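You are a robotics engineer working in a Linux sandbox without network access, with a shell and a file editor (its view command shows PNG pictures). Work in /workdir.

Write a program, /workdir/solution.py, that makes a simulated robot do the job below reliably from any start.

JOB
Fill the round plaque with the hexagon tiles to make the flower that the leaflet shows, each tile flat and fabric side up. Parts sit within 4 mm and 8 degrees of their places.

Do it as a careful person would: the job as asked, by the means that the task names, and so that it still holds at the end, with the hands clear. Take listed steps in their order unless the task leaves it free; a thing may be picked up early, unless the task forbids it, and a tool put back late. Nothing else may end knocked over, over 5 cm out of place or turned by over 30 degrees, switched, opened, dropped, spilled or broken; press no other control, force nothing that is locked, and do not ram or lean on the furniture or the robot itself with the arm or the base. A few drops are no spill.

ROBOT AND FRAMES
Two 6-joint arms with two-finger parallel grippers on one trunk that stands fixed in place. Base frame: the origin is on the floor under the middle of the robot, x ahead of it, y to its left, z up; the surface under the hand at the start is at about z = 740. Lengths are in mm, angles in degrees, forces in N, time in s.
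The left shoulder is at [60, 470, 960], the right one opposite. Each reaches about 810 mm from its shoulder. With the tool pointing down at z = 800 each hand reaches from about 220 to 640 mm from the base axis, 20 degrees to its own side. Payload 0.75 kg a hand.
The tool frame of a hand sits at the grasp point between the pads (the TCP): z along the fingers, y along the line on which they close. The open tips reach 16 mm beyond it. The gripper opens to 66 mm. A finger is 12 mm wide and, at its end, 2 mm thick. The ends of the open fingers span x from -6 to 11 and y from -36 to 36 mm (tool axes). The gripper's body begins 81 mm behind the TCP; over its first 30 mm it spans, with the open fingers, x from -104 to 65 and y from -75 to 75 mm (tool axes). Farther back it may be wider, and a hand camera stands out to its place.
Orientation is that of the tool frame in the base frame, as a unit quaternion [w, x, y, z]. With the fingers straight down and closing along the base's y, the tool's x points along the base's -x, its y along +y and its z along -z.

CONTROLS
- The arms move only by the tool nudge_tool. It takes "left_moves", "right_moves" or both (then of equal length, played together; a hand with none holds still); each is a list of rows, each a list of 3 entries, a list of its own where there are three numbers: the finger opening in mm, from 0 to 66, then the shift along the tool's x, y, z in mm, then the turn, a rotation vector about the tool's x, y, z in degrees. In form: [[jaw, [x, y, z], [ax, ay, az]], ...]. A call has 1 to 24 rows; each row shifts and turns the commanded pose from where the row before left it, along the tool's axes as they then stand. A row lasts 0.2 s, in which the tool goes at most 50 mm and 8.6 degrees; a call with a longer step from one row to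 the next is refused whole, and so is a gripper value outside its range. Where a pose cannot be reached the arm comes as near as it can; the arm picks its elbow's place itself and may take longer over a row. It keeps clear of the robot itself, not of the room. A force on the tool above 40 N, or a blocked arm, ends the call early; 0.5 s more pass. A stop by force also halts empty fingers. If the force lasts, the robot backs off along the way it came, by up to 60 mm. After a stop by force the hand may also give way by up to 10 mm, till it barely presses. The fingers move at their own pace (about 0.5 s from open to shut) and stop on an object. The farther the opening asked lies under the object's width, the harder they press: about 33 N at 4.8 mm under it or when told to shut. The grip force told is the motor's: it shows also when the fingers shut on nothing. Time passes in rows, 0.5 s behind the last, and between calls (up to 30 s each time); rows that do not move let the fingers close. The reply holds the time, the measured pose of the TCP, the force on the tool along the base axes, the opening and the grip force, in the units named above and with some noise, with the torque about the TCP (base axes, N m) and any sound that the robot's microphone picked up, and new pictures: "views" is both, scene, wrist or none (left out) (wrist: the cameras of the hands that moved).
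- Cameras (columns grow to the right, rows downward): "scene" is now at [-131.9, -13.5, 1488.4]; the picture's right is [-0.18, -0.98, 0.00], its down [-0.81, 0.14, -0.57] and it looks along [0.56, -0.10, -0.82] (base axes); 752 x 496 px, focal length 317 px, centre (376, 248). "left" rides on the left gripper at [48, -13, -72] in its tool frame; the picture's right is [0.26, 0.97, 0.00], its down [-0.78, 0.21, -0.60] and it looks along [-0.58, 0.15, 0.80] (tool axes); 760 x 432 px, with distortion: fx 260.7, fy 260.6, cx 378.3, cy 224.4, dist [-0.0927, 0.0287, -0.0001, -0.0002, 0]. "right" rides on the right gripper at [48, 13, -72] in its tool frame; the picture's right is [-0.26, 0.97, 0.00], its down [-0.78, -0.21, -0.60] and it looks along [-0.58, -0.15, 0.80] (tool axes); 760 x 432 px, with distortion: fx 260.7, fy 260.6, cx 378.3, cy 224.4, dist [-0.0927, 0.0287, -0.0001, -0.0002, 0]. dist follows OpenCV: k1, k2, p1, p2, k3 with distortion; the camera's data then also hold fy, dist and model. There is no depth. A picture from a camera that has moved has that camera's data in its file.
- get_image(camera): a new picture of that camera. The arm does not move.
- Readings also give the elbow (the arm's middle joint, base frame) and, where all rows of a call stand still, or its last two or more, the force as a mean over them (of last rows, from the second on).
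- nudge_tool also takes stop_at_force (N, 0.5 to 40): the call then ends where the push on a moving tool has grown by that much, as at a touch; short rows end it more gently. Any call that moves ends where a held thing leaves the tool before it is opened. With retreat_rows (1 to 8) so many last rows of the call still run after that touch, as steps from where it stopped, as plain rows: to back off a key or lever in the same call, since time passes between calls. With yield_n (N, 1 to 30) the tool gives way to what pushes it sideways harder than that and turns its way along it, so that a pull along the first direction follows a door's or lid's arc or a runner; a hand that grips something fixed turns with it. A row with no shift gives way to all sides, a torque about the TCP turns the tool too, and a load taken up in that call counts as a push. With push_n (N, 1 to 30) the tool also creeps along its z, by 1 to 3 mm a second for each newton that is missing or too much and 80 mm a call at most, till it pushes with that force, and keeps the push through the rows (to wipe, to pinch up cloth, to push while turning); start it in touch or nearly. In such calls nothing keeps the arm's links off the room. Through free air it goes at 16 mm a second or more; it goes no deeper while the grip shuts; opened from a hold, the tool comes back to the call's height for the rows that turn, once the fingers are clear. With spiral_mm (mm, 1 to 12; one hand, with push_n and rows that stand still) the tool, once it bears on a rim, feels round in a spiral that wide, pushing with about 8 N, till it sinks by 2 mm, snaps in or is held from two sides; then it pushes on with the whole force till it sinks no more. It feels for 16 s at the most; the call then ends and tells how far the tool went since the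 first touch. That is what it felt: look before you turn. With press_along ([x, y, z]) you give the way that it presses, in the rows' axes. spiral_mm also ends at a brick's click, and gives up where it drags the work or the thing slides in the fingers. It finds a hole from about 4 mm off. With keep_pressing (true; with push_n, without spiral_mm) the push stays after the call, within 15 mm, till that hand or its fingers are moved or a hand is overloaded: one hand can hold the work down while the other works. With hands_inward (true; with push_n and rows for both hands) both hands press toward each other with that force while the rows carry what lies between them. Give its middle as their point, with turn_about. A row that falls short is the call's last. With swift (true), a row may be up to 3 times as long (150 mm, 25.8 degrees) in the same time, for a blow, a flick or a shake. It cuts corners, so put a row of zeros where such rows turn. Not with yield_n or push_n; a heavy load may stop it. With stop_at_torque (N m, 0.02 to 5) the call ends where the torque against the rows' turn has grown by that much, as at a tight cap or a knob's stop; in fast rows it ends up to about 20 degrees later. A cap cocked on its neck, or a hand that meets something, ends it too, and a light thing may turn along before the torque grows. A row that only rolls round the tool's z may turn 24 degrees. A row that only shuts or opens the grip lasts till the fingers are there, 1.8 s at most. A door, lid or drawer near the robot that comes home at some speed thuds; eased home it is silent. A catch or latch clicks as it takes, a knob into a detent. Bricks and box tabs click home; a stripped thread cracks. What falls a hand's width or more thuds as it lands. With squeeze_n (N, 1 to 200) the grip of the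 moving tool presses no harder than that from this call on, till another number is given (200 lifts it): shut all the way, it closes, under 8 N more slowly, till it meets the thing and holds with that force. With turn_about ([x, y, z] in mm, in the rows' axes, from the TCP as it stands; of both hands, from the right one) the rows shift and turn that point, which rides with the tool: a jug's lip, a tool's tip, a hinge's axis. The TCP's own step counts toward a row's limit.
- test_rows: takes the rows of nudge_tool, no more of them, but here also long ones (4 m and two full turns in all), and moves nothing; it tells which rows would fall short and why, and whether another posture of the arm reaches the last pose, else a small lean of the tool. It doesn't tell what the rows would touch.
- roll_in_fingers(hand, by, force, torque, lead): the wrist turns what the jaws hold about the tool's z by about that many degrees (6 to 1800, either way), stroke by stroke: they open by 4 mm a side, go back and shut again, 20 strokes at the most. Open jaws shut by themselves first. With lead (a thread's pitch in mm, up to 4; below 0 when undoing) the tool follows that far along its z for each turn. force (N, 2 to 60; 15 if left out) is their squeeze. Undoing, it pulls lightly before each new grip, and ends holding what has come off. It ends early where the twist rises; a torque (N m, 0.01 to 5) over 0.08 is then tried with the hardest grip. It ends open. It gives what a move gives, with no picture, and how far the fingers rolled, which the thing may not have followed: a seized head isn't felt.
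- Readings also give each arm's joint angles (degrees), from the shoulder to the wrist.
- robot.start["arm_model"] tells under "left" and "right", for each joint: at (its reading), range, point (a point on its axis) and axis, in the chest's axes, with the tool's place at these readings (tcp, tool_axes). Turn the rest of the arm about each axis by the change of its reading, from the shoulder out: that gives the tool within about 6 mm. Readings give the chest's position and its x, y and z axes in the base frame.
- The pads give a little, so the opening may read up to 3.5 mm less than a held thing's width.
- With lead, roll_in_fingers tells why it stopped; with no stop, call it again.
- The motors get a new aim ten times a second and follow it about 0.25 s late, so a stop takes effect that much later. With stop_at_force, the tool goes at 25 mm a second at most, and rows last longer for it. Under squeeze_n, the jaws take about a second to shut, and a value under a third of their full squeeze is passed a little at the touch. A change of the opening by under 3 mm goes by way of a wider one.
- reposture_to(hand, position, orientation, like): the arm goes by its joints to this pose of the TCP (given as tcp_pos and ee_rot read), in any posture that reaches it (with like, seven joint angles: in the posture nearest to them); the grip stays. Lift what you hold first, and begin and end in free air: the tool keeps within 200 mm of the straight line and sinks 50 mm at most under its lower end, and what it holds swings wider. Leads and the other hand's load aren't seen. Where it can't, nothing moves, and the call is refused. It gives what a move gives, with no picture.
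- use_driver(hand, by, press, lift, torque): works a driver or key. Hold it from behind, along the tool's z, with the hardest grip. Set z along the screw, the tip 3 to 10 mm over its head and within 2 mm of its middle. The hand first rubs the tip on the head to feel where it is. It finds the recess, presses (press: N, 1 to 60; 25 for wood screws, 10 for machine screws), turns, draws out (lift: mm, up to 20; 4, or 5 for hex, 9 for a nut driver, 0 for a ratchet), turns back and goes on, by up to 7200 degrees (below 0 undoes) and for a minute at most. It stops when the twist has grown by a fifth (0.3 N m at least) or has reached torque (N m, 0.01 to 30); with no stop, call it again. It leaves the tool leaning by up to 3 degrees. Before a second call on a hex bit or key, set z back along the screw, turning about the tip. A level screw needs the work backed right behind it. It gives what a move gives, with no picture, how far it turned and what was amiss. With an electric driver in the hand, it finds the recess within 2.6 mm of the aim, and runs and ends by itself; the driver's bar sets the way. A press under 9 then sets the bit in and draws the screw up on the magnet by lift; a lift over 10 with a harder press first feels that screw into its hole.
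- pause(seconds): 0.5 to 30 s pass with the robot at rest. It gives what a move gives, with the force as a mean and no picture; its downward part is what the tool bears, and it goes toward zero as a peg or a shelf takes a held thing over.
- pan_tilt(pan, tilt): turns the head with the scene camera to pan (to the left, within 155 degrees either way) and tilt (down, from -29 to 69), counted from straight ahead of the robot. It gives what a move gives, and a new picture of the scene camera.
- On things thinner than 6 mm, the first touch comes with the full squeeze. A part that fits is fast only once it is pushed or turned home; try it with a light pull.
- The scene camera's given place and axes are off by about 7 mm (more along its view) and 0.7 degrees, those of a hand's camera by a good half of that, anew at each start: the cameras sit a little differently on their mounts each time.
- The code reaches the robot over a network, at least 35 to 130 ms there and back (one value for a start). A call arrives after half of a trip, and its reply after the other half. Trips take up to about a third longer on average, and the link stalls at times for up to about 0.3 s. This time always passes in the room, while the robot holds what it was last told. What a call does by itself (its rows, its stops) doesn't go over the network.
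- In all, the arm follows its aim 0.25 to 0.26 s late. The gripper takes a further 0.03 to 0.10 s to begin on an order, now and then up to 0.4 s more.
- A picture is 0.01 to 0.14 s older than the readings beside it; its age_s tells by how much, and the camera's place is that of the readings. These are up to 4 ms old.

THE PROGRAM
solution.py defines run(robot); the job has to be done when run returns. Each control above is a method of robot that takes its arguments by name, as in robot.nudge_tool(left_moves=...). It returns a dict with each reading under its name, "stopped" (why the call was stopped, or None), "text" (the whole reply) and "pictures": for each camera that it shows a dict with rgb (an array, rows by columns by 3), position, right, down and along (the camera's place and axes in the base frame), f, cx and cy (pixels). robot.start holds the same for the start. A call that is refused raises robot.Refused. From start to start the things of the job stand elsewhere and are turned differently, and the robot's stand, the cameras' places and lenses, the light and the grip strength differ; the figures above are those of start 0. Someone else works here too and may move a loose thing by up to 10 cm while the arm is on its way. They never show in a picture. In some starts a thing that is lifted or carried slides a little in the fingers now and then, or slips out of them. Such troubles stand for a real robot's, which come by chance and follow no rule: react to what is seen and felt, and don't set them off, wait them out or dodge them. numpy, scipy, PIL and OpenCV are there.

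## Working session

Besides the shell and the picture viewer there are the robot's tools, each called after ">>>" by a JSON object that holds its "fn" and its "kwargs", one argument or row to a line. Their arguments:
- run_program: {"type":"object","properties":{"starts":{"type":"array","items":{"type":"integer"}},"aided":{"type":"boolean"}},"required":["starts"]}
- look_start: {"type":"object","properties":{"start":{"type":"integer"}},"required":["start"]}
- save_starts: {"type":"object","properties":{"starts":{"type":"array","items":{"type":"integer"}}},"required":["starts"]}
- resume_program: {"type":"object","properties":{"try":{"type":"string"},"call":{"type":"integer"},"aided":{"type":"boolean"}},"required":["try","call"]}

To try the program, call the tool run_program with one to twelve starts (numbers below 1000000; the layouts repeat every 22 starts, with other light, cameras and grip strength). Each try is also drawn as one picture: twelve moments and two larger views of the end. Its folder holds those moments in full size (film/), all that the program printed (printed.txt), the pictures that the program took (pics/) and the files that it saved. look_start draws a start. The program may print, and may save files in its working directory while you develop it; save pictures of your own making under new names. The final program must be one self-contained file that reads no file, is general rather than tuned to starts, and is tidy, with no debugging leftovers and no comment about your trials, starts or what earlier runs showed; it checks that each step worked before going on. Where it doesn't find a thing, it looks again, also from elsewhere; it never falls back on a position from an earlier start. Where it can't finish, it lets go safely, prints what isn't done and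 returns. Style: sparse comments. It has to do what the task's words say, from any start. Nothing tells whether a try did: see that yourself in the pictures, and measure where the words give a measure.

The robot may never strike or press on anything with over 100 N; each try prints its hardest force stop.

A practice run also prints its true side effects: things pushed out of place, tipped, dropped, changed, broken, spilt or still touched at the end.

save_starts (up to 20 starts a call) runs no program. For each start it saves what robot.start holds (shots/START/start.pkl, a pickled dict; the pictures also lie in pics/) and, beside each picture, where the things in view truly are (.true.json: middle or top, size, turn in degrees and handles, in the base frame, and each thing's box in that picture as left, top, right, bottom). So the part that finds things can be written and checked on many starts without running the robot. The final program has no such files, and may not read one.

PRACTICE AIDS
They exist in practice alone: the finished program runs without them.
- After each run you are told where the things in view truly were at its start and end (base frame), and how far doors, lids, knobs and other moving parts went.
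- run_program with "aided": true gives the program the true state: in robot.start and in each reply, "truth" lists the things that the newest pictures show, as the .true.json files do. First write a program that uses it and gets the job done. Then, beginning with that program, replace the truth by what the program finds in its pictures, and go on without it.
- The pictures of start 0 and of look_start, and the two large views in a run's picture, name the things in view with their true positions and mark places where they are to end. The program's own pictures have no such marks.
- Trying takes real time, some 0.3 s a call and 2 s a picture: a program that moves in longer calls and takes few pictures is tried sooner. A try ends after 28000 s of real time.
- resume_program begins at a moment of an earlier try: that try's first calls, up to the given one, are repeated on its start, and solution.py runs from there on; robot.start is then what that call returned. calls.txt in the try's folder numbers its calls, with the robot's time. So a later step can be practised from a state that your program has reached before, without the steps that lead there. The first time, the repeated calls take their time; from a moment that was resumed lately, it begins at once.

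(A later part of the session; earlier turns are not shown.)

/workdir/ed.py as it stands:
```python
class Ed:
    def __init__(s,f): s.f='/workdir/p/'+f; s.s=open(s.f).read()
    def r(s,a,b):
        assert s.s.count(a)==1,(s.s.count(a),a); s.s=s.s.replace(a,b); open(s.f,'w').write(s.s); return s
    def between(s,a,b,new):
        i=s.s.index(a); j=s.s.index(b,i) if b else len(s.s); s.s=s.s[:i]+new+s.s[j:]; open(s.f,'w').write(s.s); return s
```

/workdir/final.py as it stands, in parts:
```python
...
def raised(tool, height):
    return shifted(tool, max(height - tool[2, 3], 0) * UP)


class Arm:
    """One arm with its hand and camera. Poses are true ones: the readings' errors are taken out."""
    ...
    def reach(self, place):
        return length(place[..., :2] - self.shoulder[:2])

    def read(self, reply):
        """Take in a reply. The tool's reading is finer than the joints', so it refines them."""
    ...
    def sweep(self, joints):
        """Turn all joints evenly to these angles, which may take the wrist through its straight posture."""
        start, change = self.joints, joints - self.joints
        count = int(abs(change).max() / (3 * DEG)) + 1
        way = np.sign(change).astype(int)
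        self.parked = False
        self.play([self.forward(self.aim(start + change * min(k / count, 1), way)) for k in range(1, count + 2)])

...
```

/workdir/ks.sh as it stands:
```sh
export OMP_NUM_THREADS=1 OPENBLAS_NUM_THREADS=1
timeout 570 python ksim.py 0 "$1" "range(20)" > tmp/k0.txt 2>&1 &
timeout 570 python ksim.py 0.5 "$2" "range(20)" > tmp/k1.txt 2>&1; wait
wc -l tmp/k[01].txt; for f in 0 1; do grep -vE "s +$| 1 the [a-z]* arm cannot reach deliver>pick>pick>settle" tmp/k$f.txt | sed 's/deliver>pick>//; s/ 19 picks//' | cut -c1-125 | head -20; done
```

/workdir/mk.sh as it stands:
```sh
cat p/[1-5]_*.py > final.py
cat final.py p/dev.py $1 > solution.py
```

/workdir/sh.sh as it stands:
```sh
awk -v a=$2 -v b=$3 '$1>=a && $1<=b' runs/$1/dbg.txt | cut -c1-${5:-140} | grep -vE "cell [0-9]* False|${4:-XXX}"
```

```bash
cd /workdir && cat > p/ex10.py <<'E'

def _rise(self,height,stride=30.0):
    tool, goal = self.tool, raised(self.tool, height)
    self.sweep(self.joints - [0, (goal[2, 3] - tool[2, 3]) / self.reach(tool[:3, 3]), 0, 0, 0, 0])
Arm.rise=_rise
E
sh mk.sh p/ex10.py; sh ks.sh "range(4,6)" "range(60,62)" | tail -8
```

```text
  40 tmp/k0.txt
  40 tmp/k1.txt
  80 total
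60 17 ok 21 pull 20 7s HIT (-2.5, ['set_jaw', 'rest', 'grip'], '[760 332 761]') 
61 2 ok 22 pull 22 8s HIT (-2.8, ['set_jaw', 'rest', 'grip'], '[765 330 762]') 
61 10 FAIL 16 pull 28 5s   10 the green tile is out of reach pick>choose l[784 281] r749 c0 the green tile is out of reach de
61 11 FAIL 26 pull 8 8s   10 the red tile is out of reach pick>choose l[784 251] r756 c14 the red tile is out of reach delive
61 14 ok 21 pull 16 6s HIT (-3.2, ['set_jaw', 'rest', 'grip'], '[758 318 761]') 
```

>>> {"fn": "run_program", "kwargs": {
  "starts": [142,143]
}}

```text
start 142: the program ran to its end; ended at 873 s after 598 calls; force stops 0; side effects: none; picture: runs/029_start142/film.png
truly, at the start (base frame, mm): hexagon tile middle [722.0, 270.0, 760.0], turned 58.0 degrees; hexagon tile middle [500.0, -298.0, 760.0], turned 73.0 degrees; hexagon tile middle [643.0, 258.0, 760.0], turned 107.0 degrees; hexagon tile middle [699.0, -166.0, 760.0], turned 93.0 degrees; hexagon tile middle [351.0, -64.0, 749.0], turned -32.0 degrees; hexagon tile middle [580.0, -400.0, 760.0], turned -74.0 degrees; hexagon tile middle [701.0, 411.0, 760.0], turned 60.0 degrees; hexagon tile middle [361.0, 133.0, 749.0], turned -43.0 degrees; hexagon tile middle [409.0, 241.0, 760.0], turned -149.0 degrees; hexagon tile middle [534.0, -200.0, 760.0], turned -92.0 degrees; hexagon tile middle [628.0, -218.0, 760.0], turned -23.0 degrees; hexagon tile middle [555.0, 275.0, 760.0], turned -108.0 degrees; hexagon tile middle [489.0, 351.0, 760.0], turned -22.0 degrees; hexagon tile middle [356.0, 368.0, 749.0], turned 169.0 degrees; hexagon tile middle [596.0, 448.0, 755.0], turned -35.0 degrees; hexagon tile middle [706.0, -358.0, 760.0], turned 110.0 degrees
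truly, at the end (base frame, mm): hexagon tile middle [445.0, 30.0, 776.0], turned 30.0 degrees; hexagon tile middle [601.0, -60.0, 776.0], turned 150.0 degrees; hexagon tile middle [601.0, 30.0, 776.0], turned 90.0 degrees; hexagon tile middle [445.0, -60.0, 776.0], turned 150.0 degrees; hexagon tile middle [523.0, 75.0, 776.0], turned 30.0 degrees; hexagon tile middle [523.0, -105.0, 776.0], turned 30.0 degrees; hexagon tile middle [445.0, -15.0, 776.0], turned 30.0 degrees; hexagon tile middle [562.0, 52.0, 776.0], turned -30.0 degrees; hexagon tile middle [484.0, -82.0, 776.0], turned -150.0 degrees; hexagon tile middle [562.0, -83.0, 776.0], turned -90.0 degrees; hexagon tile middle [601.0, -15.0, 776.0], turned -30.0 degrees; hexagon tile middle [485.0, 52.0, 776.0], turned -150.0 degrees; hexagon tile middle [483.0, 7.0, 776.0], turned -29.0 degrees; hexagon tile middle [523.0, -60.0, 776.0], turned 150.0 degrees; hexagon tile middle [562.0, 6.0, 776.0], turned -150.0 degrees; hexagon tile middle [562.0, -38.0, 776.0], turned 150.0 degrees
Looking again: the green tile is not where it was.
Looking again: a pink tile does not sit flat in its place.

start 143: the program ran to its end; ended at 934 s after 603 calls; force stops 0; side effects: none; picture: runs/029_start143/film.png
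truly, at the start (base frame, mm): hexagon tile middle [592.0, 405.0, 749.0], turned 161.0 degrees; hexagon tile middle [369.0, -302.0, 749.0], turned 105.0 degrees; hexagon tile middle [357.0, 94.0, 749.0], turned 126.0 degrees; hexagon tile middle [528.0, -263.0, 760.0], turned -108.0 degrees; hexagon tile middle [707.0, -419.0, 760.0], turned -85.0 degrees; hexagon tile middle [511.0, -476.0, 760.0], turned 92.0 degrees; hexagon tile middle [665.0, 142.0, 760.0], turned 152.0 degrees; hexagon tile middle [542.0, 224.0, 760.0], turned 14.0 degrees; hexagon tile middle [456.0, 221.0, 760.0], turned -72.0 degrees; hexagon tile middle [613.0, -285.0, 760.0], turned 162.0 degrees; hexagon tile middle [625.0, -442.0, 760.0], turned -56.0 degrees; hexagon tile middle [352.0, 215.0, 749.0], turned -178.0 degrees; hexagon tile middle [726.0, 325.0, 760.0], turned -14.0 degrees; hexagon tile middle [478.0, 327.0, 760.0], turned 121.0 degrees; hexagon tile middle [704.0, 241.0, 760.0], turned -79.0 degrees; hexagon tile middle [704.0, -338.0, 760.0], turned -69.0 degrees
truly, at the end (base frame, mm): hexagon tile middle [450.0, -16.0, 776.0], turned 90.0 degrees; hexagon tile middle [527.0, -151.0, 776.0], turned 90.0 degrees; hexagon tile middle [450.0, -106.0, 776.0], turned 150.0 degrees; hexagon tile middle [528.0, 29.0, 776.0], turned -150.0 degrees; hexagon tile middle [606.0, -17.0, 776.0], turned 30.0 degrees; hexagon tile middle [605.0, -107.0, 776.0], turned -150.0 degrees; hexagon tile middle [566.0, -129.0, 776.0], turned 90.0 degrees; hexagon tile middle [450.0, -61.0, 776.0], turned 30.0 degrees; hexagon tile middle [567.0, 6.0, 776.0], turned -30.0 degrees; hexagon tile middle [488.0, -129.0, 776.0], turned -150.0 degrees; hexagon tile middle [605.0, -62.0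, 776.0], turned 30.0 degrees; hexagon tile middle [489.0, 6.0, 776.0], turned -150.0 degrees; hexagon tile middle [488.0, -38.0, 776.0], turned -30.0 degrees; hexagon tile middle [568.0, -39.0, 776.0], turned 150.0 degrees; hexagon tile middle [527.0, -107.0, 776.0], turned -90.0 degrees; hexagon tile middle [566.0, -85.0, 776.0], turned -30.0 degrees
Looking again: the red tile is not where it was.
```

```bash
cd /workdir && grep -H "SETBACK" runs/02[89]*/dbg.txt | cut -c6-160; cat t11.py
```

```text
028_start136/dbg.txt:564 SETBACK lay a pink tile does not sit flat in its place 30 0.62
028_start138/dbg.txt:41 SETBACK follow the green tile is not where it was 0 0.00
028_start139/dbg.txt:98 SETBACK follow the green tile is not where it was 2 0.04
028_start140/dbg.txt:66 SETBACK follow the green tile is not where it was 0 0.00
028_start141/dbg.txt:446 SETBACK move stopped in row 5 (right hand): the held thing left the tool 42 0.87
028_start141/dbg.txt:583 SETBACK lay a pink tile does not sit flat in its place 34 0.72
029_start142/dbg.txt:39 SETBACK follow the green tile is not where it was 3 0.06
029_start142/dbg.txt:522 SETBACK lay a pink tile does not sit flat in its place 25 0.53
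029_start143/dbg.txt:382 SETBACK follow the red tile is not where it was 0 0.00
import sys
from off import *
ims=[]
for a in sys.argv[1:]:
    name,i=a.split(':'); r=Run(name); i=int(i)
    while i not in r.S: i-=1
    v,n=r.view(i); j=min(k for k in r.S if k>i); m=r.S[j]
    marks=[tmark(v,f) for c,f in n['loose']]+[tmark(v,n['plaque']@s,col=(255,255,0)) for s in n['laid'].values()]
    if n['held']: marks.append(tmark(v,n['tool']@n['held'][1],col=(255,0,255)))
    im=crop(v,carry(n['tool'],np.array([0,0,16.]))-(0 if n['held'] else 10)*UP,105,2,marks); cv2.putText(im,f'{name[4:]}:{i}',(5,20),0,.6,(0,0,0),2); ims.append(im)
save('a',grid(ims,min(3,len(ims))))
```

```bash
cd /workdir && for a in "028_start136 564 577" "028_start141 583 596" "029_start142 522 535"; do sh sh.sh $a "move|cell [0-9] |cell 1[0-4] " 150; done; python t11.py 028_start136:564 028_start141:583 029_start142:522
```

```text
564   plaque [527.4 -65.0 775.3] y-0.9 t0.2 h234 s0.80
564 SETBACK lay a pink tile does not sit flat in its place 30 0.62
564 LET_GO
566 LET_GO done [17, 18] [-14.8 -11.2 0.0]
569 SURVEY 2 y[567 -336] p[816 471]
569 INSPECT
572   plaque [526.8 -64.9 775.0] y-0.6 t0.3 h230 s0.77
572    cell 15 True [1.2 1.0 -1.5] y1.3 t1.2 h29 s0.92 d185
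572    cell 16 True [0.6 -1.3 -3.1] y0.2 t1.5 h30 s0.74 d199
572    cell 17 True [2.8 0.7 -0.7] y-1.7 t6.7 h24 s0.76 d205
576   plaque [527.0 -64.5 775.1] y-0.8 t0.3 h251 s0.81
576    cell 16 True [0.9 0.2 -0.0] y0.3 t1.4 h27 s0.69 d174
576    cell 17 True [3.0 0.4 1.6] y0.8 t2.1 h22 s0.90 d179
576 INSPECT done [18] [-14.8 -11.2 0.0]
576 PICK right yellow [567.0 -336.0 762.0] y0.0 t0.0 18
583   plaque [531.6 -107.0 775.1] y-0.0 t0.3 h234 s0.80
583 SETBACK lay a pink tile does not sit flat in its place 34 0.72
583 LET_GO
585 LET_GO done [15, 16, 18] [0.0 0.0 0.0]
588 SURVEY 3 y[612 -378] p[654 -462] p[792 426]
588 INSPECT
591   plaque [531.4 -105.8 774.5] y0.1 t0.1 h203 s0.82
591    locate pink [532.1 -62.0 772.7] y-0.1 t0.1 h34 s0.91
591    locate green [532.0 -16.5 779.8] y0.7 t0.0 h19 s0.90
595   plaque [531.5 -106.0 774.8] y-0.0 t0.2 h256 s0.81
595    cell 15 True [-0.0 1.0 -2.1] y-0.5 t0.9 h22 s0.67 d194
595    cell 17 True [2.9 0.0 -4.6] y-0.2 t2.1 h25 s0.82 d189
595 INSPECT done [16, 18] [0.0 0.0 0.0]
595 PICK right pink [654.0 -462.0 762.0] y0.0 t0.0 16
522   plaque [524.7 -16.4 775.3] y-0.2 t0.3 h238 s0.78
522 SETBACK lay a pink tile does not sit flat in its place 25 0.53
522 LET_GO
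525      l sweep [39 44 77 41 23 124] err [0.0 -0.0 0.0 0.1 -0.1 -0.0]
525 LET_GO done [15, 17, 18] [-19.2 -14.4 0.0]
528 SURVEY 3 p[723 -360] y[369 -222] p[795 522]
528 INSPECT
530   plaque [524.7 -16.9 775.3] y-0.3 t0.2 h250 s0.77
530    cell 15 True [1.0 0.2 -0.4] y0.5 t0.6 h34 s0.77 d181
534   plaque [523.8 -17.3 775.0] y-0.3 t0.2 h268 s0.83
534    cell 15 True [1.1 0.8 -1.6] y0.1 t0.5 h23 s0.71 d199
534    cell 16 True [0.4 -0.4 1.4] y0.6 t3.0 h25 s0.63 d183
534 INSPECT done [17, 18] [-19.2 -14.4 0.0]
534 PICK right pink [723.0 -360.0 762.0] y0.0 t0.0 17
```

View /workdir/tmp/a.png

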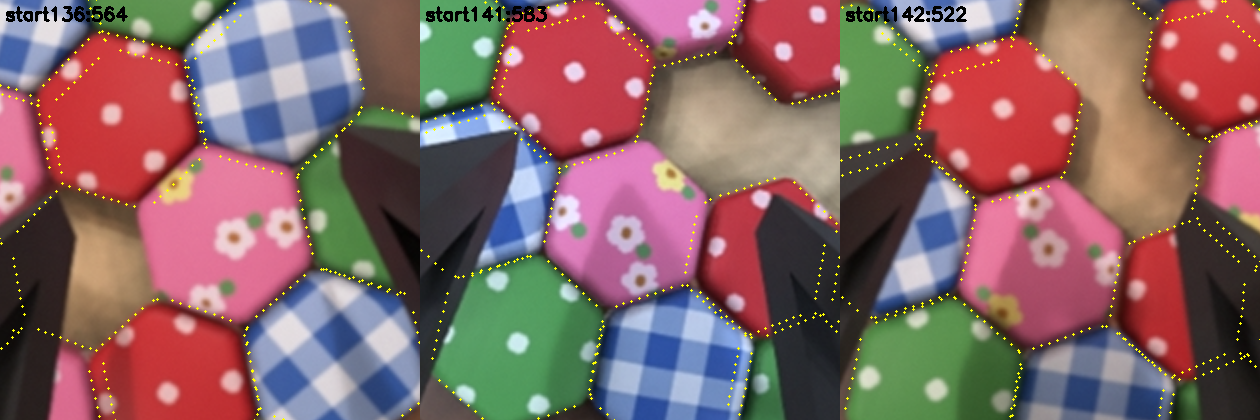

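```bash
cd /workdir && grep -hE "^564 .*cell" runs/028_start136/dbg.txt; grep -hE "^(583|591) .*cell 17" runs/028_start141/dbg.txt; grep -hE "^522 .*cell" runs/029_start142/dbg.txt; sed -n 8,60p off.py
```

```text
564    cell 17 False [2.3 0.2 3.0] y1.3 t0.3 h30 s0.62 d144
591    cell 17 False [5.0 -3.3 -4.5] y0.2 t8.1 h18 s0.71 d228
522    cell 15 False [1.0 1.5 4.0] y1.1 t0.8 h25 s0.53 d150
        s.name=name; s.L=rl2(name); s.S=pickle.load(open(f'/workdir/runs/{name}/snap.pkl','rb'))
    def view(s,i):
        n=s.S[i]; p=s.L[i][2]['pictures'][n['side']]; p=dict(p,rgb=img(p))
        v=View(p,n['frame'],n['cast']); v.hide(finger_bodies(n['tool'],n['opening'])); v.raw=p['rgb']; return v,n
def crop(v,place,r=70,k=4,marks=()):
    c=np.int32(v.project(np.asarray(place,float)).round()); x0,y0=c-r
    M=np.array([[k,0,-(x0-.5)*k-.5],[0,k,-(y0-.5)*k-.5]],float)
    im=cv2.warpAffine(v.raw,M,(2*r*k,2*r*k),flags=cv2.INTER_CUBIC)
    for pts,col in marks:
        for u in v.project(pts): cv2.circle(im,tuple(np.int32((M@np.r_[u,1]).round())),1,col,-1)
    return im
def tmark(v,frame,cov=(),col=(0,255,255)): return carry(frame,tile_outline(carry(inverse(frame),v.eye),cov)[0]),col
def pmark(v,frame,col=(255,255,0)): return carry(frame,plaque_outline(carry(inverse(frame),v.eye))[0]),col
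```

```bash
cd /workdir && python - <<'E'
from ed import Ed
Ed('5_job.py').r('tile does not sit flat in its place','tile is not seen to sit flat in its place')
E
sh mk.sh; cp final.py solution.py; python -m pyflakes solution.py 2>&1 | head; awk 'length>120' solution.py | wc -l; grep -nE "open\(|pickle|dbg|truth|import " solution.py; grep -n "#" solution.py | grep -v -- "-----"; tail -c 200 solution.py | cat -A | tail -3
python - <<'E'
import ast,re
s=open('solution.py').read(); t=ast.parse(s)
names=[n.name for n in ast.walk(t) if isinstance(n,(ast.FunctionDef,ast.ClassDef))]+[x.id for n in t.body if isinstance(n,ast.Assign) for x in ast.walk(n.targets[0]) if isinstance(x,ast.Name)]
print([n for n in set(names) if len(re.findall(r'\b'+n+r'\b',s))<2])
E
```

```text
python3.13: No module named pyflakes
0
6:from dataclasses import dataclass
7:from itertools import product
9:import cv2
10:import numpy as np
11:from scipy.optimize import least_squares, linear_sum_assignment
12:from scipy.spatial.transform import Rotation
111:# For each side of each cell, the cell beyond it, or None at the wall of the recess.
124:# Range of hue (degrees) and least saturation.
127:SOLID = {"blue": 0.45}  # in bright light only the dark squares of the check keep their colour
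489:FINGERTIP = np.array([-0.54, 0.0, 16.0])  # the corner that is lowest when the tool leans
547:        if np.sin((joints[5] - self.offsets[5]) * self.inward + 5 * DEG) < 0:  # the wrist has to bend outward
880:            if spot.colour == "card" and high and found.share * found.hits < 28:  # wood in the shade looks like card
952:# Lean of the tool, how far behind the tile's middle it grips, and what that costs.
954:OFFERING = np.array([39, 45, 99, 156, 69, 156]) * DEG  # joint angles for holding a tile out to the other hand
    for cell, seat in job.table.laid.items():$
        if apart(seat, pose(CELLS[cell])) > 4:$
            print(f"Not done. A {CELL_COLOURS[cell]} tile seems to lie over 4 mm from its place.")$
['run']
```

>>> {"fn": "run_program", "kwargs": {
  "starts": [20,21,210,211,212,213,214,215,216,217,221,222]
}}

```text
start 20: the program ran to its end; ended at 992 s after 639 calls; force stops 0; side effects: none; picture: runs/030_start20/film.png
truly, at the start (base frame, mm): hexagon tile middle [586.0, 323.0, 760.0], turned 71.0 degrees; hexagon tile middle [351.0, -216.0, 749.0], turned 22.0 degrees; hexagon tile middle [421.0, 390.0, 756.0], turned 87.0 degrees; hexagon tile middle [753.0, -328.0, 755.0], turned 169.0 degrees; hexagon tile middle [401.0, -358.0, 758.0], turned 55.0 degrees; hexagon tile middle [670.0, -309.0, 760.0], turned 8.0 degrees; hexagon tile middle [703.0, 140.0, 760.0], turned 151.0 degrees; hexagon tile middle [709.0, 243.0, 760.0], turned 30.0 degrees; hexagon tile middle [540.0, 399.0, 755.0], turned 71.0 degrees; hexagon tile middle [472.0, -230.0, 760.0], turned -67.0 degrees; hexagon tile middle [595.0, -248.0, 760.0], turned -153.0 degrees; hexagon tile middle [360.0, 299.0, 749.0], turned 78.0 degrees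; hexagon tile middle [691.0, 356.0, 760.0], turned 98.0 degrees; hexagon tile middle [501.0, 305.0, 760.0], turned 41.0 degrees; hexagon tile middle [364.0, 112.0, 749.0], turned -127.0 degrees; hexagon tile middle [456.0, -443.0, 760.0], turned -98.0 degrees
truly, at the end (base frame, mm): hexagon tile middle [447.0, -16.0, 776.0], turned 90.0 degrees; hexagon tile middle [523.0, -152.0, 776.0], turned -31.0 degrees; hexagon tile middle [526.0, 28.0, 776.0], turned 29.0 degrees; hexagon tile middle [602.0, -108.0, 776.0], turned -91.0 degrees; hexagon tile middle [446.0, -106.0, 776.0], turned 89.0 degrees; hexagon tile middle [603.0, -18.0, 776.0], turned 29.0 degrees; hexagon tile middle [562.0, -130.0, 776.0], turned 29.0 degrees; hexagon tile middle [447.0, -61.0, 776.0], turned 30.0 degrees; hexagon tile middle [486.0, 6.0, 776.0], turned -31.0 degrees; hexagon tile middle [485.0, -129.0, 776.0], turned -31.0 degrees; hexagon tile middle [602.0, -63.0, 776.0], turned -151.0 degrees; hexagon tile middle [564.0, 5.0, 776.0], turned 89.0 degrees; hexagon tile middle [484.0, -39.0, 776.0], turned 90.0 degrees; hexagon tile middle [564.0, -39.0, 776.0], turned 30.0 degrees; hexagon tile middle [524.0, -106.0, 776.0], turned -151.0 degrees; hexagon tile middle [564.0, -86.0, 776.0], turned -31.0 degrees
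Looking again: a pink tile is not seen to sit flat in its place.

start 21: the program ran to its end; ended at 1059 s after 664 calls; force stops 0; side effects: none; picture: runs/030_start21/film.png
truly, at the start (base frame, mm): hexagon tile middle [656.0, 397.0, 755.0], turned -42.0 degrees; hexagon tile middle [516.0, -392.0, 760.0], turned -175.0 degrees; hexagon tile middle [554.0, 389.0, 757.0], turned -97.0 degrees; hexagon tile middle [709.0, -284.0, 760.0], turned -84.0 degrees; hexagon tile middle [438.0, -356.0, 760.0], turned 97.0 degrees; hexagon tile middle [451.0, -453.0, 760.0], turned 1.0 degrees; hexagon tile middle [725.0, 248.0, 760.0], turned -136.0 degrees; hexagon tile middle [459.0, 294.0, 760.0], turned -30.0 degrees; hexagon tile middle [430.0, 389.0, 757.0], turned 107.0 degrees; hexagon tile middle [486.0, -277.0, 760.0], turned 127.0 degrees; hexagon tile middle [664.0, -495.0, 755.0], turned 40.0 degrees; hexagon tile middle [383.0, 153.0, 749.0], turned -117.0 degrees; hexagon tile middle [504.0, 139.0, 760.0], turned -19.0 degrees; hexagon tile middle [622.0, 129.0, 760.0], turned -113.0 degrees; hexagon tile middle [367.0, 243.0, 749.0], turned 14.0 degrees; hexagon tile middle [634.0, -416.0, 760.0], turned 168.0 degrees
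truly, at the end (base frame, mm): hexagon tile middle [530.0, 31.0, 776.0], turned -150.0 degrees; hexagon tile middle [530.0, -149.0, 776.0], turned -90.0 degrees; hexagon tile middle [452.0, -14.0, 776.0], turned 150.0 degrees; hexagon tile middle [452.0, -104.0, 776.0], turned -30.0 degrees; hexagon tile middle [607.0, -14.0, 776.0], turned 150.0 degrees; hexagon tile middle [608.0, -104.0, 776.0], turned 90.0 degrees; hexagon tile middle [569.0, -126.0, 776.0], turned 150.0 degrees; hexagon tile middle [491.0, 8.0, 776.0], turned -30.0 degrees; hexagon tile middle [569.0, 9.0, 776.0], turned 30.0 degrees; hexagon tile middle [608.0, -59.0, 776.0], turned 90.0 degrees; hexagon tile middle [491.0, -126.0, 776.0], turned -150.0 degrees; hexagon tile middle [452.0, -60.0, 776.0], turned -90.0 degrees; hexagon tile middle [489.0, -37.0, 776.0], turned 30.0 degrees; hexagon tile middle [530.0, -105.0, 776.0], turned 152.0 degrees; hexagon tile middle [569.0, -35.0, 776.0], turned 30.0 degrees; hexagon tile middle [490.0, -82.0, 776.0], turned -89.0 degrees

start 210: the program ran to its end; ended at 899 s after 591 calls; force stops 0; side effects: none; picture: runs/030_start210/film.png
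truly, at the start (base frame, mm): hexagon tile middle [717.0, 306.0, 760.0], turned 165.0 degrees; hexagon tile middle [567.0, -226.0, 760.0], turned 151.0 degrees; hexagon tile middle [693.0, 176.0, 760.0], turned 104.0 degrees; hexagon tile middle [721.0, -430.0, 760.0], turned 112.0 degrees; hexagon tile middle [450.0, -324.0, 760.0], turned -74.0 degrees; hexagon tile middle [652.0, -360.0, 760.0], turned -86.0 degrees; hexagon tile middle [618.0, 312.0, 760.0], turned 28.0 degrees; hexagon tile middle [429.0, 225.0, 760.0], turned 179.0 degrees; hexagon tile middle [476.0, 407.0, 749.0], turned 132.0 degrees; hexagon tile middle [349.0, -277.0, 749.0], turned -6.0 degrees; hexagon tile middle [436.0, -430.0, 760.0], turned -145.0 degrees; hexagon tile middle [506.0, 125.0, 760.0], turned -30.0 degrees; hexagon tile middle [601.0, 221.0, 760.0], turned 36.0 degrees; hexagon tile middle [376.0, 350.0, 749.0], turned -67.0 degrees; hexagon tile middle [368.0, 116.0, 749.0], turned 21.0 degrees; hexagon tile middle [770.0, -327.0, 749.0], turned -78.0 degrees
truly, at the end (base frame, mm): hexagon tile middle [526.0, 26.0, 776.0], turned 150.0 degrees; hexagon tile middle [525.0, -154.0, 776.0], turned 150.0 degrees; hexagon tile middle [448.0, -19.0, 776.0], turned 90.0 degrees; hexagon tile middle [448.0, -109.0, 776.0], turned 150.0 degrees; hexagon tile middle [604.0, -109.0, 776.0], turned -150.0 degrees; hexagon tile middle [603.0, -19.0, 776.0], turned 30.0 degrees; hexagon tile middle [565.0, 4.0, 776.0], turned 30.0 degrees; hexagon tile middle [486.0, 4.0, 776.0], turned -150.0 degrees; hexagon tile middle [448.0, -64.0, 776.0], turned 30.0 degrees; hexagon tile middle [604.0, -64.0, 776.0], turned -30.0 degrees; hexagon tile middle [486.0, -131.0, 776.0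], turned 30.0 degrees; hexagon tile middle [565.0, -131.0, 776.0], turned -90.0 degrees; hexagon tile middle [565.0, -40.0, 776.0], turned 30.0 degrees; hexagon tile middle [486.0, -42.0, 776.0], turned -90.0 degrees; hexagon tile middle [526.0, -109.0, 776.0], turned 31.0 degrees; hexagon tile middle [487.0, -87.0, 776.0], turned -28.0 degrees
Looking again: the blue tile is not where it was.

start 211: the program ran to its end; ended at 1038 s after 650 calls; force stops 0; side effects: none; picture: runs/030_start211/film.png
truly, at the start (base frame, mm): hexagon tile middle [742.0, 285.0, 759.0], turned -128.0 degrees; hexagon tile middle [463.0, -469.0, 760.0], turned -155.0 degrees; hexagon tile middle [369.0, 15.0, 749.0], turned 157.0 degrees; hexagon tile middle [543.0, -372.0, 760.0], turned 42.0 degrees; hexagon tile middle [454.0, -296.0, 760.0], turned -138.0 degrees; hexagon tile middle [364.0, -291.0, 749.0], turned 174.0 degrees; hexagon tile middle [667.0, 396.0, 755.0], turned 164.0 degrees; hexagon tile middle [468.0, 291.0, 760.0], turned 114.0 degrees; hexagon tile middle [359.0, 262.0, 749.0], turned 135.0 degrees; hexagon tile middle [647.0, -307.0, 760.0], turned 139.0 degrees; hexagon tile middle [661.0, -499.0, 755.0], turned 158.0 degrees; hexagon tile middle [653.0, 119.0, 760.0], turned -173.0 degrees; hexagon tile middle [582.0, 359.0, 760.0], turned -55.0 degrees; hexagon tile middle [455.0, 184.0, 760.0], turned 6.0 degrees; hexagon tile middle [361.0, 166.0, 749.0], turned -142.0 degrees; hexagon tile middle [530.0, -232.0, 760.0], turned -166.0 degrees
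truly, at the end (base frame, mm): hexagon tile middle [460.0, -101.0, 776.0], turned 150.0 degrees; hexagon tile middle [538.0, -145.0, 776.0], turned -29.0 degrees; hexagon tile middle [537.0, 35.0, 776.0], turned -150.0 degrees; hexagon tile middle [615.0, -10.0, 776.0], turned 151.0 degrees; hexagon tile middle [615.0, -100.0, 776.0], turned -150.0 degrees; hexagon tile middle [459.0, -11.0, 776.0], turned 150.0 degrees; hexagon tile middle [460.0, -55.0, 776.0], turned 30.0 degrees; hexagon tile middle [576.0, 13.0, 776.0], turned 150.0 degrees; hexagon tile middle [498.0, 12.0, 776.0], turned 150.0 degrees; hexagon tile middle [499.0, -123.0, 776.0], turned -150.0 degrees; hexagon tile middle [615.0, -56.0, 776.0], turned -30.0 degrees; hexagon tile middle [577.0, -123.0, 776.0], turned 90.0 degrees; hexagon tile middle [497.0, -32.0, 776.0], turned -90.0 degrees; hexagon tile middle [537.0, -101.0, 776.0], turned -30.0 degrees; hexagon tile middle [577.0, -33.0, 776.0], turned -89.0 degrees; hexagon tile middle [538.0, -10.0, 776.0], turned 152.0 degrees
Looking again: a pink tile is not seen to sit flat in its place.

start 212: the program ran to its end; ended at 879 s after 599 calls; force stops 0; side effects: none; picture: runs/030_start212/film.png
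truly, at the start (base frame, mm): hexagon tile middle [629.0, 217.0, 760.0], turned -159.0 degrees; hexagon tile middle [553.0, -328.0, 760.0], turned -111.0 degrees; hexagon tile middle [538.0, 279.0, 760.0], turned 53.0 degrees; hexagon tile middle [757.0, -331.0, 755.0], turned -136.0 degrees; hexagon tile middle [418.0, -312.0, 760.0], turned -67.0 degrees; hexagon tile middle [364.0, -195.0, 749.0], turned -149.0 degrees; hexagon tile middle [685.0, 121.0, 760.0], turned 83.0 degrees; hexagon tile middle [545.0, 388.0, 757.0], turned -132.0 degrees; hexagon tile middle [625.0, 370.0, 760.0], turned 175.0 degrees; hexagon tile middle [646.0, -419.0, 760.0], turned 106.0 degrees; hexagon tile middle [723.0, -423.0, 760.0], turned -135.0 degrees; hexagon tile middle [467.0, 198.0, 760.0], turned -37.0 degrees; hexagon tile middle [730.0, 316.0, 760.0], turned 67.0 degrees; hexagon tile middle [446.0, 386.0, 758.0], turned 27.0 degrees; hexagon tile middle [362.0, 157.0, 749.0], turned 42.0 degrees; hexagon tile middle [452.0, -436.0, 760.0], turned 160.0 degrees
truly, at the end (base frame, mm): hexagon tile middle [526.0, 28.0, 776.0], turned -150.0 degrees; hexagon tile middle [449.0, -108.0, 776.0], turned -90.0 degrees; hexagon tile middle [448.0, -18.0, 776.0], turned 90.0 degrees; hexagon tile middle [526.0, -152.0, 776.0], turned -90.0 degrees; hexagon tile middle [604.0, -107.0, 776.0], turned -90.0 degrees; hexagon tile middle [604.0, -18.0, 776.0], turned -150.0 degrees; hexagon tile middle [487.0, -130.0, 776.0], turned 30.0 degrees; hexagon tile middle [449.0, -62.0, 776.0], turned 90.0 degrees; hexagon tile middle [487.0, 5.0, 776.0], turned 150.0 degrees; hexagon tile middle [604.0, -62.0, 776.0], turned -150.0 degrees; hexagon tile middle [565.0, -130.0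, 776.0], turned -90.0 degrees; hexagon tile middle [565.0, 5.0, 776.0], turned -30.0 degrees; hexagon tile middle [526.0, -108.0, 776.0], turned 30.0 degrees; hexagon tile middle [567.0, -40.0, 776.0], turned -30.0 degrees; hexagon tile middle [487.0, -41.0, 776.0], turned 90.0 degrees; hexagon tile middle [566.0, -85.0, 776.0], turned -90.0 degrees

start 213: the program ran to its end; ended at 848 s after 582 calls; force stops 0; side effects: none; picture: runs/030_start213/film.png
truly, at the start (base frame, mm): hexagon tile middle [657.0, 223.0, 760.0], turned 64.0 degrees; hexagon tile middle [682.0, -191.0, 760.0], turned 53.0 degrees; hexagon tile middle [570.0, 282.0, 760.0], turned 162.0 degrees; hexagon tile middle [727.0, -320.0, 760.0], turned 20.0 degrees; hexagon tile middle [386.0, -258.0, 754.0], turned 55.0 degrees; hexagon tile middle [351.0, -180.0, 749.0], turned -20.0 degrees; hexagon tile middle [488.0, 254.0, 760.0], turned 33.0 degrees; hexagon tile middle [361.0, 398.0, 749.0], turned -29.0 degrees; hexagon tile middle [577.0, 170.0, 760.0], turned -173.0 degrees; hexagon tile middle [517.0, -172.0, 760.0], turned -118.0 degrees; hexagon tile middle [643.0, -272.0, 760.0], turned -74.0 degrees; hexagon tile middle [360.0, 167.0, 749.0], turned -57.0 degrees; hexagon tile middle [350.0, 239.0, 749.0], turned -175.0 degrees; hexagon tile middle [534.0, 448.0, 755.0], turned -149.0 degrees; hexagon tile middle [707.0, 375.0, 760.0], turned 54.0 degrees; hexagon tile middle [636.0, -388.0, 760.0], turned -25.0 degrees
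truly, at the end (base frame, mm): hexagon tile middle [602.0, 56.0, 776.0], turned 30.0 degrees; hexagon tile middle [445.0, -32.0, 776.0], turned 90.0 degrees; hexagon tile middle [524.0, 102.0, 776.0], turned 149.0 degrees; hexagon tile middle [523.0, -78.0, 776.0], turned 30.0 degrees; hexagon tile middle [602.0, -33.0, 776.0], turned 30.0 degrees; hexagon tile middle [446.0, 58.0, 776.0], turned -31.0 degrees; hexagon tile middle [563.0, 80.0, 776.0], turned 30.0 degrees; hexagon tile middle [484.0, -55.0, 776.0], turned -30.0 degrees; hexagon tile middle [602.0, 12.0, 776.0], turned -150.0 degrees; hexagon tile middle [563.0, -56.0, 776.0], turned -150.0 degrees; hexagon tile middle [485.0, 80.0, 776.0], turned -90.0 degrees; hexagon tile middle [446.0, 14.0, 776.0], turned -30.0 degrees; hexagon tile middle [564.0, 34.0, 776.0], turned -150.0 degrees; hexagon tile middle [486.0, 35.0, 776.0], turned 91.0 degrees; hexagon tile middle [524.0, -33.0, 776.0], turned 30.0 degrees; hexagon tile middle [524.0, 58.0, 776.0], turned 89.0 degrees

start 214: the program ran to its end; ended at 953 s after 603 calls; force stops 0; side effects: none; picture: runs/030_start214/film.png
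truly, at the start (base frame, mm): hexagon tile middle [583.0, 250.0, 760.0], turned -54.0 degrees; hexagon tile middle [628.0, -286.0, 760.0], turned -72.0 degrees; hexagon tile middle [591.0, 347.0, 755.0], turned 8.0 degrees; hexagon tile middle [641.0, -482.0, 760.0], turned 161.0 degrees; hexagon tile middle [386.0, -388.0, 755.0], turned 139.0 degrees; hexagon tile middle [499.0, -418.0, 760.0], turned -5.0 degrees; hexagon tile middle [734.0, 243.0, 760.0], turned 90.0 degrees; hexagon tile middle [371.0, 26.0, 749.0], turned 3.0 degrees; hexagon tile middle [358.0, 119.0, 749.0], turned 106.0 degrees; hexagon tile middle [356.0, -82.0, 749.0], turned 83.0 degrees; hexagon tile middle [380.0, -286.0, 749.0], turned 81.0 degrees; hexagon tile middle [448.0, 116.0, 760.0], turned -20.0 degrees; hexagon tile middle [536.0, 112.0, 760.0], turned 95.0 degrees; hexagon tile middle [378.0, 318.0, 749.0], turned 146.0 degrees; hexagon tile middle [429.0, 198.0, 760.0], turned -124.0 degrees; hexagon tile middle [768.0, -404.0, 749.0], turned 96.0 degrees
truly, at the end (base frame, mm): hexagon tile middle [465.0, -56.0, 776.0], turned -30.0 degrees; hexagon tile middle [620.0, -54.0, 776.0], turned -89.0 degrees; hexagon tile middle [542.0, -10.0, 776.0], turned -90.0 degrees; hexagon tile middle [621.0, -144.0, 776.0], turned -89.0 degrees; hexagon tile middle [465.0, -146.0, 776.0], turned -150.0 degrees; hexagon tile middle [543.0, -190.0, 776.0], turned 91.0 degrees; hexagon tile middle [503.0, -33.0, 776.0], turned 31.0 degrees; hexagon tile middle [582.0, -167.0, 776.0], turned -29.0 degrees; hexagon tile middle [464.0, -101.0, 776.0], turned 151.0 degrees; hexagon tile middle [621.0, -99.0, 776.0], turned 31.0 degrees; hexagon tile middle [504.0, -168.0, 776.0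], turned 150.0 degrees; hexagon tile middle [581.0, -32.0, 776.0], turned 31.0 degrees; hexagon tile middle [543.0, -145.0, 776.0], turned 31.0 degrees; hexagon tile middle [502.0, -78.0, 776.0], turned 91.0 degrees; hexagon tile middle [583.0, -77.0, 776.0], turned -149.0 degrees; hexagon tile middle [582.0, -122.0, 776.0], turned 150.0 degrees
Looking again: the green tile is not where it was.

start 215: the program ran to its end; ended at 865 s after 560 calls; force stops 0; side effects: none; picture: runs/030_start215/film.png
truly, at the start (base frame, mm): hexagon tile middle [439.0, 455.0, 749.0], turned 73.0 degrees; hexagon tile middle [610.0, -189.0, 760.0], turned -41.0 degrees; hexagon tile middle [719.0, 317.0, 760.0], turned 161.0 degrees; hexagon tile middle [758.0, -272.0, 755.0], turned 72.0 degrees; hexagon tile middle [581.0, -280.0, 760.0], turned -7.0 degrees; hexagon tile middle [352.0, -245.0, 749.0], turned -43.0 degrees; hexagon tile middle [699.0, 186.0, 760.0], turned -49.0 degrees; hexagon tile middle [520.0, 448.0, 755.0], turned -159.0 degrees; hexagon tile middle [640.0, 308.0, 760.0], turned 34.0 degrees; hexagon tile middle [433.0, -268.0, 760.0], turned 149.0 degrees; hexagon tile middle [715.0, -396.0, 760.0], turned -133.0 degrees; hexagon tile middle [501.0, 355.0, 760.0], turned -171.0 degrees; hexagon tile middle [436.0, 390.0, 760.0], turned 91.0 degrees; hexagon tile middle [374.0, 363.0, 749.0], turned 2.0 degrees; hexagon tile middle [372.0, 247.0, 749.0], turned -77.0 degrees; hexagon tile middle [424.0, -363.0, 760.0], turned 62.0 degrees
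truly, at the end (base frame, mm): hexagon tile middle [449.0, -58.0, 776.0], turned -30.0 degrees; hexagon tile middle [527.0, -102.0, 776.0], turned -30.0 degrees; hexagon tile middle [603.0, 34.0, 776.0], turned 150.0 degrees; hexagon tile middle [605.0, -56.0, 776.0], turned 150.0 degrees; hexagon tile middle [525.0, 78.0, 776.0], turned -29.0 degrees; hexagon tile middle [448.0, 32.0, 776.0], turned -89.0 degrees; hexagon tile middle [488.0, -80.0, 776.0], turned -90.0 degrees; hexagon tile middle [448.0, -13.0, 776.0], turned 31.0 degrees; hexagon tile middle [564.0, 56.0, 776.0], turned 31.0 degrees; hexagon tile middle [566.0, -79.0, 776.0], turned 150.0 degrees; hexagon tile middle [604.0, -11.0, 776.0], turned -29.0 degrees; hexagon tile middle [486.0, 55.0, 776.0], turned 151.0 degrees; hexagon tile middle [486.0, 10.0, 776.0], turned 91.0 degrees; hexagon tile middle [527.0, -58.0, 776.0], turned -30.0 degrees; hexagon tile middle [564.0, 11.0, 776.0], turned -30.0 degrees; hexagon tile middle [566.0, -35.0, 776.0], turned 150.0 degrees

start 216: the program ran to its end; ended at 970 s after 612 calls; force stops 0; side effects: none; picture: runs/030_start216/film.png
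truly, at the start (base frame, mm): hexagon tile middle [705.0, 230.0, 760.0], turned -74.0 degrees; hexagon tile middle [661.0, -132.0, 760.0], turned -128.0 degrees; hexagon tile middle [490.0, 510.0, 749.0], turned 82.0 degrees; hexagon tile middle [716.0, -333.0, 760.0], turned -155.0 degrees; hexagon tile middle [425.0, -245.0, 760.0], turned 80.0 degrees; hexagon tile middle [531.0, -308.0, 760.0], turned -52.0 degrees; hexagon tile middle [605.0, 500.0, 755.0], turned 145.0 degrees; hexagon tile middle [425.0, 437.0, 760.0], turned -25.0 degrees; hexagon tile middle [724.0, 314.0, 760.0], turned 70.0 degrees; hexagon tile middle [371.0, 100.0, 749.0], turned -25.0 degrees; hexagon tile middle [436.0, -327.0, 760.0], turned -129.0 degrees; hexagon tile middle [362.0, 354.0, 749.0], turned -170.0 degrees; hexagon tile middle [581.0, 315.0, 760.0], turned 13.0 degrees; hexagon tile middle [587.0, 245.0, 760.0], turned -75.0 degrees; hexagon tile middle [503.0, 299.0, 760.0], turned -131.0 degrees; hexagon tile middle [638.0, -377.0, 760.0], turned 145.0 degrees
truly, at the end (base frame, mm): hexagon tile middle [452.0, 106.0, 776.0], turned -90.0 degrees; hexagon tile middle [608.0, 106.0, 776.0], turned -30.0 degrees; hexagon tile middle [608.0, 16.0, 776.0], turned 30.0 degrees; hexagon tile middle [530.0, 151.0, 776.0], turned -30.0 degrees; hexagon tile middle [452.0, 16.0, 776.0], turned 90.0 degrees; hexagon tile middle [530.0, -29.0, 776.0], turned 30.0 degrees; hexagon tile middle [569.0, 129.0, 776.0], turned 30.0 degrees; hexagon tile middle [608.0, 61.0, 776.0], turned -30.0 degrees; hexagon tile middle [569.0, -6.0, 776.0], turned 30.0 degrees; hexagon tile middle [491.0, -7.0, 776.0], turned -90.0 degrees; hexagon tile middle [452.0, 61.0, 776.0],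 turned -30.0 degrees; hexagon tile middle [491.0, 129.0, 776.0], turned 150.0 degrees; hexagon tile middle [570.0, 85.0, 776.0], turned 30.0 degrees; hexagon tile middle [530.0, 15.0, 776.0], turned -90.0 degrees; hexagon tile middle [491.0, 84.0, 776.0], turned -150.0 degrees; hexagon tile middle [492.0, 38.0, 776.0], turned -30.0 degrees

start 217: the program ran to its end; ended at 971 s after 664 calls; force stops 0; side effects: none; picture: runs/030_start217/film.png
truly, at the start (base frame, mm): hexagon tile middle [695.0, 317.0, 760.0], turned 64.0 degrees; hexagon tile middle [746.0, -318.0, 757.0], turned 69.0 degrees; hexagon tile middle [522.0, 115.0, 760.0], turned 95.0 degrees; hexagon tile middle [372.0, -112.0, 749.0], turned -98.0 degrees; hexagon tile middle [437.0, -425.0, 760.0], turned -128.0 degrees; hexagon tile middle [561.0, 205.0, 760.0], turned 173.0 degrees; hexagon tile middle [656.0, 228.0, 760.0], turned -146.0 degrees; hexagon tile middle [466.0, 387.0, 758.0], turned 180.0 degrees; hexagon tile middle [605.0, -430.0, 760.0], turned 149.0 degrees; hexagon tile middle [670.0, -243.0, 760.0], turned 86.0 degrees; hexagon tile middle [396.0, 374.0, 757.0], turned 157.0 degrees; hexagon tile middle [614.0, 373.0, 760.0], turned -46.0 degrees; hexagon tile middle [356.0, 45.0, 749.0], turned -97.0 degrees; hexagon tile middle [439.0, 262.0, 760.0], turned -133.0 degrees; hexagon tile middle [373.0, -225.0, 749.0], turned -162.0 degrees; hexagon tile middle [449.0, -234.0, 760.0], turned -121.0 degrees
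truly, at the end (base frame, mm): hexagon tile middle [535.0, 33.0, 776.0], turned 30.0 degrees; hexagon tile middle [612.0, -102.0, 776.0], turned 90.0 degrees; hexagon tile middle [457.0, -12.0, 776.0], turned 90.0 degrees; hexagon tile middle [534.0, -147.0, 776.0], turned -90.0 degrees; hexagon tile middle [457.0, -102.0, 776.0], turned -30.0 degrees; hexagon tile middle [613.0, -12.0, 776.0], turned -30.0 degrees; hexagon tile middle [457.0, -57.0, 776.0], turned -150.0 degrees; hexagon tile middle [612.0, -57.0, 776.0], turned 150.0 degrees; hexagon tile middle [496.0, 11.0, 776.0], turned 150.0 degrees; hexagon tile middle [495.0, -124.0, 776.0], turned -30.0 degrees; hexagon tile middle [573.0, -125.0, 776.0], turned 90.0 degrees; hexagon tile middle [573.0, 11.0, 776.0], turned 90.0 degrees; hexagon tile middle [495.0, -34.0, 776.0], turned -90.0 degrees; hexagon tile middle [533.0, -102.0, 776.0], turned -150.0 degrees; hexagon tile middle [574.0, -33.0, 776.0], turned -150.0 degrees; hexagon tile middle [496.0, -79.0, 776.0], turned 150.0 degrees
Not done. A blue tile seems to lie over 4 mm from its place.

start 221: the program ran to its end; ended at 1004 s after 624 calls; force stops 0; side effects: none; picture: runs/030_start221/film.png
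truly, at the start (base frame, mm): hexagon tile middle [715.0, 278.0, 760.0], turned 172.0 degrees; hexagon tile middle [660.0, -139.0, 760.0], turned -41.0 degrees; hexagon tile middle [411.0, 248.0, 749.0], turned -128.0 degrees; hexagon tile middle [678.0, -231.0, 760.0], turned 157.0 degrees; hexagon tile middle [490.0, -279.0, 760.0], turned 11.0 degrees; hexagon tile middle [737.0, -352.0, 760.0], turned -164.0 degrees; hexagon tile middle [736.0, 411.0, 760.0], turned 176.0 degrees; hexagon tile middle [654.0, 284.0, 760.0], turned 178.0 degrees; hexagon tile middle [637.0, 370.0, 760.0], turned 87.0 degrees; hexagon tile middle [416.0, -118.0, 749.0], turned -61.0 degrees; hexagon tile middle [627.0, -339.0, 760.0], turned 61.0 degrees; hexagon tile middle [562.0, 335.0, 760.0], turned -59.0 degrees; hexagon tile middle [412.0, 370.0, 749.0], turned 75.0 degrees; hexagon tile middle [499.0, 494.0, 756.0], turned 35.0 degrees; hexagon tile middle [607.0, 497.0, 755.0], turned 154.0 degrees; hexagon tile middle [510.0, -357.0, 760.0], turned 65.0 degrees
truly, at the end (base frame, mm): hexagon tile middle [632.0, 32.0, 776.0], turned 150.0 degrees; hexagon tile middle [554.0, 167.0, 776.0], turned 30.0 degrees; hexagon tile middle [632.0, 121.0, 776.0], turned -90.0 degrees; hexagon tile middle [554.0, -13.0, 776.0], turned 150.0 degrees; hexagon tile middle [476.0, 32.0, 776.0], turned 90.0 degrees; hexagon tile middle [476.0, 121.0, 776.0], turned -30.0 degrees; hexagon tile middle [515.0, 9.0, 776.0], turned 150.0 degrees; hexagon tile middle [593.0, 143.0, 776.0], turned 150.0 degrees; hexagon tile middle [632.0, 78.0, 776.0], turned 90.0 degrees; hexagon tile middle [593.0, 9.0, 776.0], turned -89.0 degrees; hexagon tile middle [476.0, 76.0, 776.0], turned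 149.0 degrees; hexagon tile middle [515.0, 144.0, 776.0], turned -90.0 degrees; hexagon tile middle [555.0, 30.0, 776.0], turned 90.0 degrees; hexagon tile middle [515.0, 100.0, 776.0], turned -90.0 degrees; hexagon tile middle [593.0, 98.0, 776.0], turned 30.0 degrees; hexagon tile middle [515.0, 53.0, 776.0], turned 150.0 degrees
Looking again: the red tile is not where it was.
Looking again: a pink tile is not seen to sit flat in its place.
Not done. A red tile seems to lie over 4 mm from its place.

start 222: the program ran to its end; ended at 1041 s after 657 calls; force stops 0; side effects: none; picture: runs/030_start222/film.png
truly, at the start (base frame, mm): hexagon tile middle [574.0, 294.0, 760.0], turned -180.0 degrees; hexagon tile middle [632.0, -140.0, 760.0], turned -71.0 degrees; hexagon tile middle [362.0, 207.0, 749.0], turned 36.0 degrees; hexagon tile middle [745.0, -237.0, 757.0], turned -113.0 degrees; hexagon tile middle [539.0, -331.0, 760.0], turned 32.0 degrees; hexagon tile middle [609.0, -227.0, 760.0], turned -64.0 degrees; hexagon tile middle [492.0, 316.0, 760.0], turned 105.0 degrees; hexagon tile middle [635.0, 463.0, 760.0], turned -51.0 degrees; hexagon tile middle [736.0, 413.0, 760.0], turned 163.0 degrees; hexagon tile middle [360.0, -85.0, 749.0], turned 130.0 degrees; hexagon tile middle [693.0, -356.0, 760.0], turned -20.0 degrees; hexagon tile middle [692.0, 231.0, 760.0], turned -46.0 degrees; hexagon tile middle [532.0, 410.0, 760.0], turned -74.0 degrees; hexagon tile middle [420.0, 423.0, 760.0], turned 88.0 degrees; hexagon tile middle [360.0, 346.0, 749.0], turned 85.0 degrees; hexagon tile middle [445.0, -145.0, 760.0], turned -64.0 degrees
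truly, at the end (base frame, mm): hexagon tile middle [448.0, 107.0, 776.0], turned -150.0 degrees; hexagon tile middle [526.0, 152.0, 776.0], turned -31.0 degrees; hexagon tile middle [448.0, 17.0, 776.0], turned 90.0 degrees; hexagon tile middle [604.0, 17.0, 776.0], turned 30.0 degrees; hexagon tile middle [526.0, -28.0, 776.0], turned 30.0 degrees; hexagon tile middle [604.0, 107.0, 776.0], turned -29.0 degrees; hexagon tile middle [487.0, -6.0, 776.0], turned 90.0 degrees; hexagon tile middle [565.0, 130.0, 776.0], turned -90.0 degrees; hexagon tile middle [487.0, 130.0, 776.0], turned 90.0 degrees; hexagon tile middle [564.0, -5.0, 776.0], turned 90.0 degrees; hexagon tile middle [448.0, 61.0, 776.0], turned 90.0 degrees; hexagon tile middle [604.0, 62.0, 776.0], turned -90.0 degrees; hexagon tile middle [564.0, 85.0, 776.0], turned -91.0 degrees; hexagon tile middle [486.0, 85.0, 776.0], turned 90.0 degrees; hexagon tile middle [526.0, 17.0, 776.0], turned 90.0 degrees; hexagon tile middle [487.0, 40.0, 776.0], turned -90.0 degrees
Looking again: the green tile is not where it was.
Looking again: a pink tile is not seen to sit flat in its place.
```

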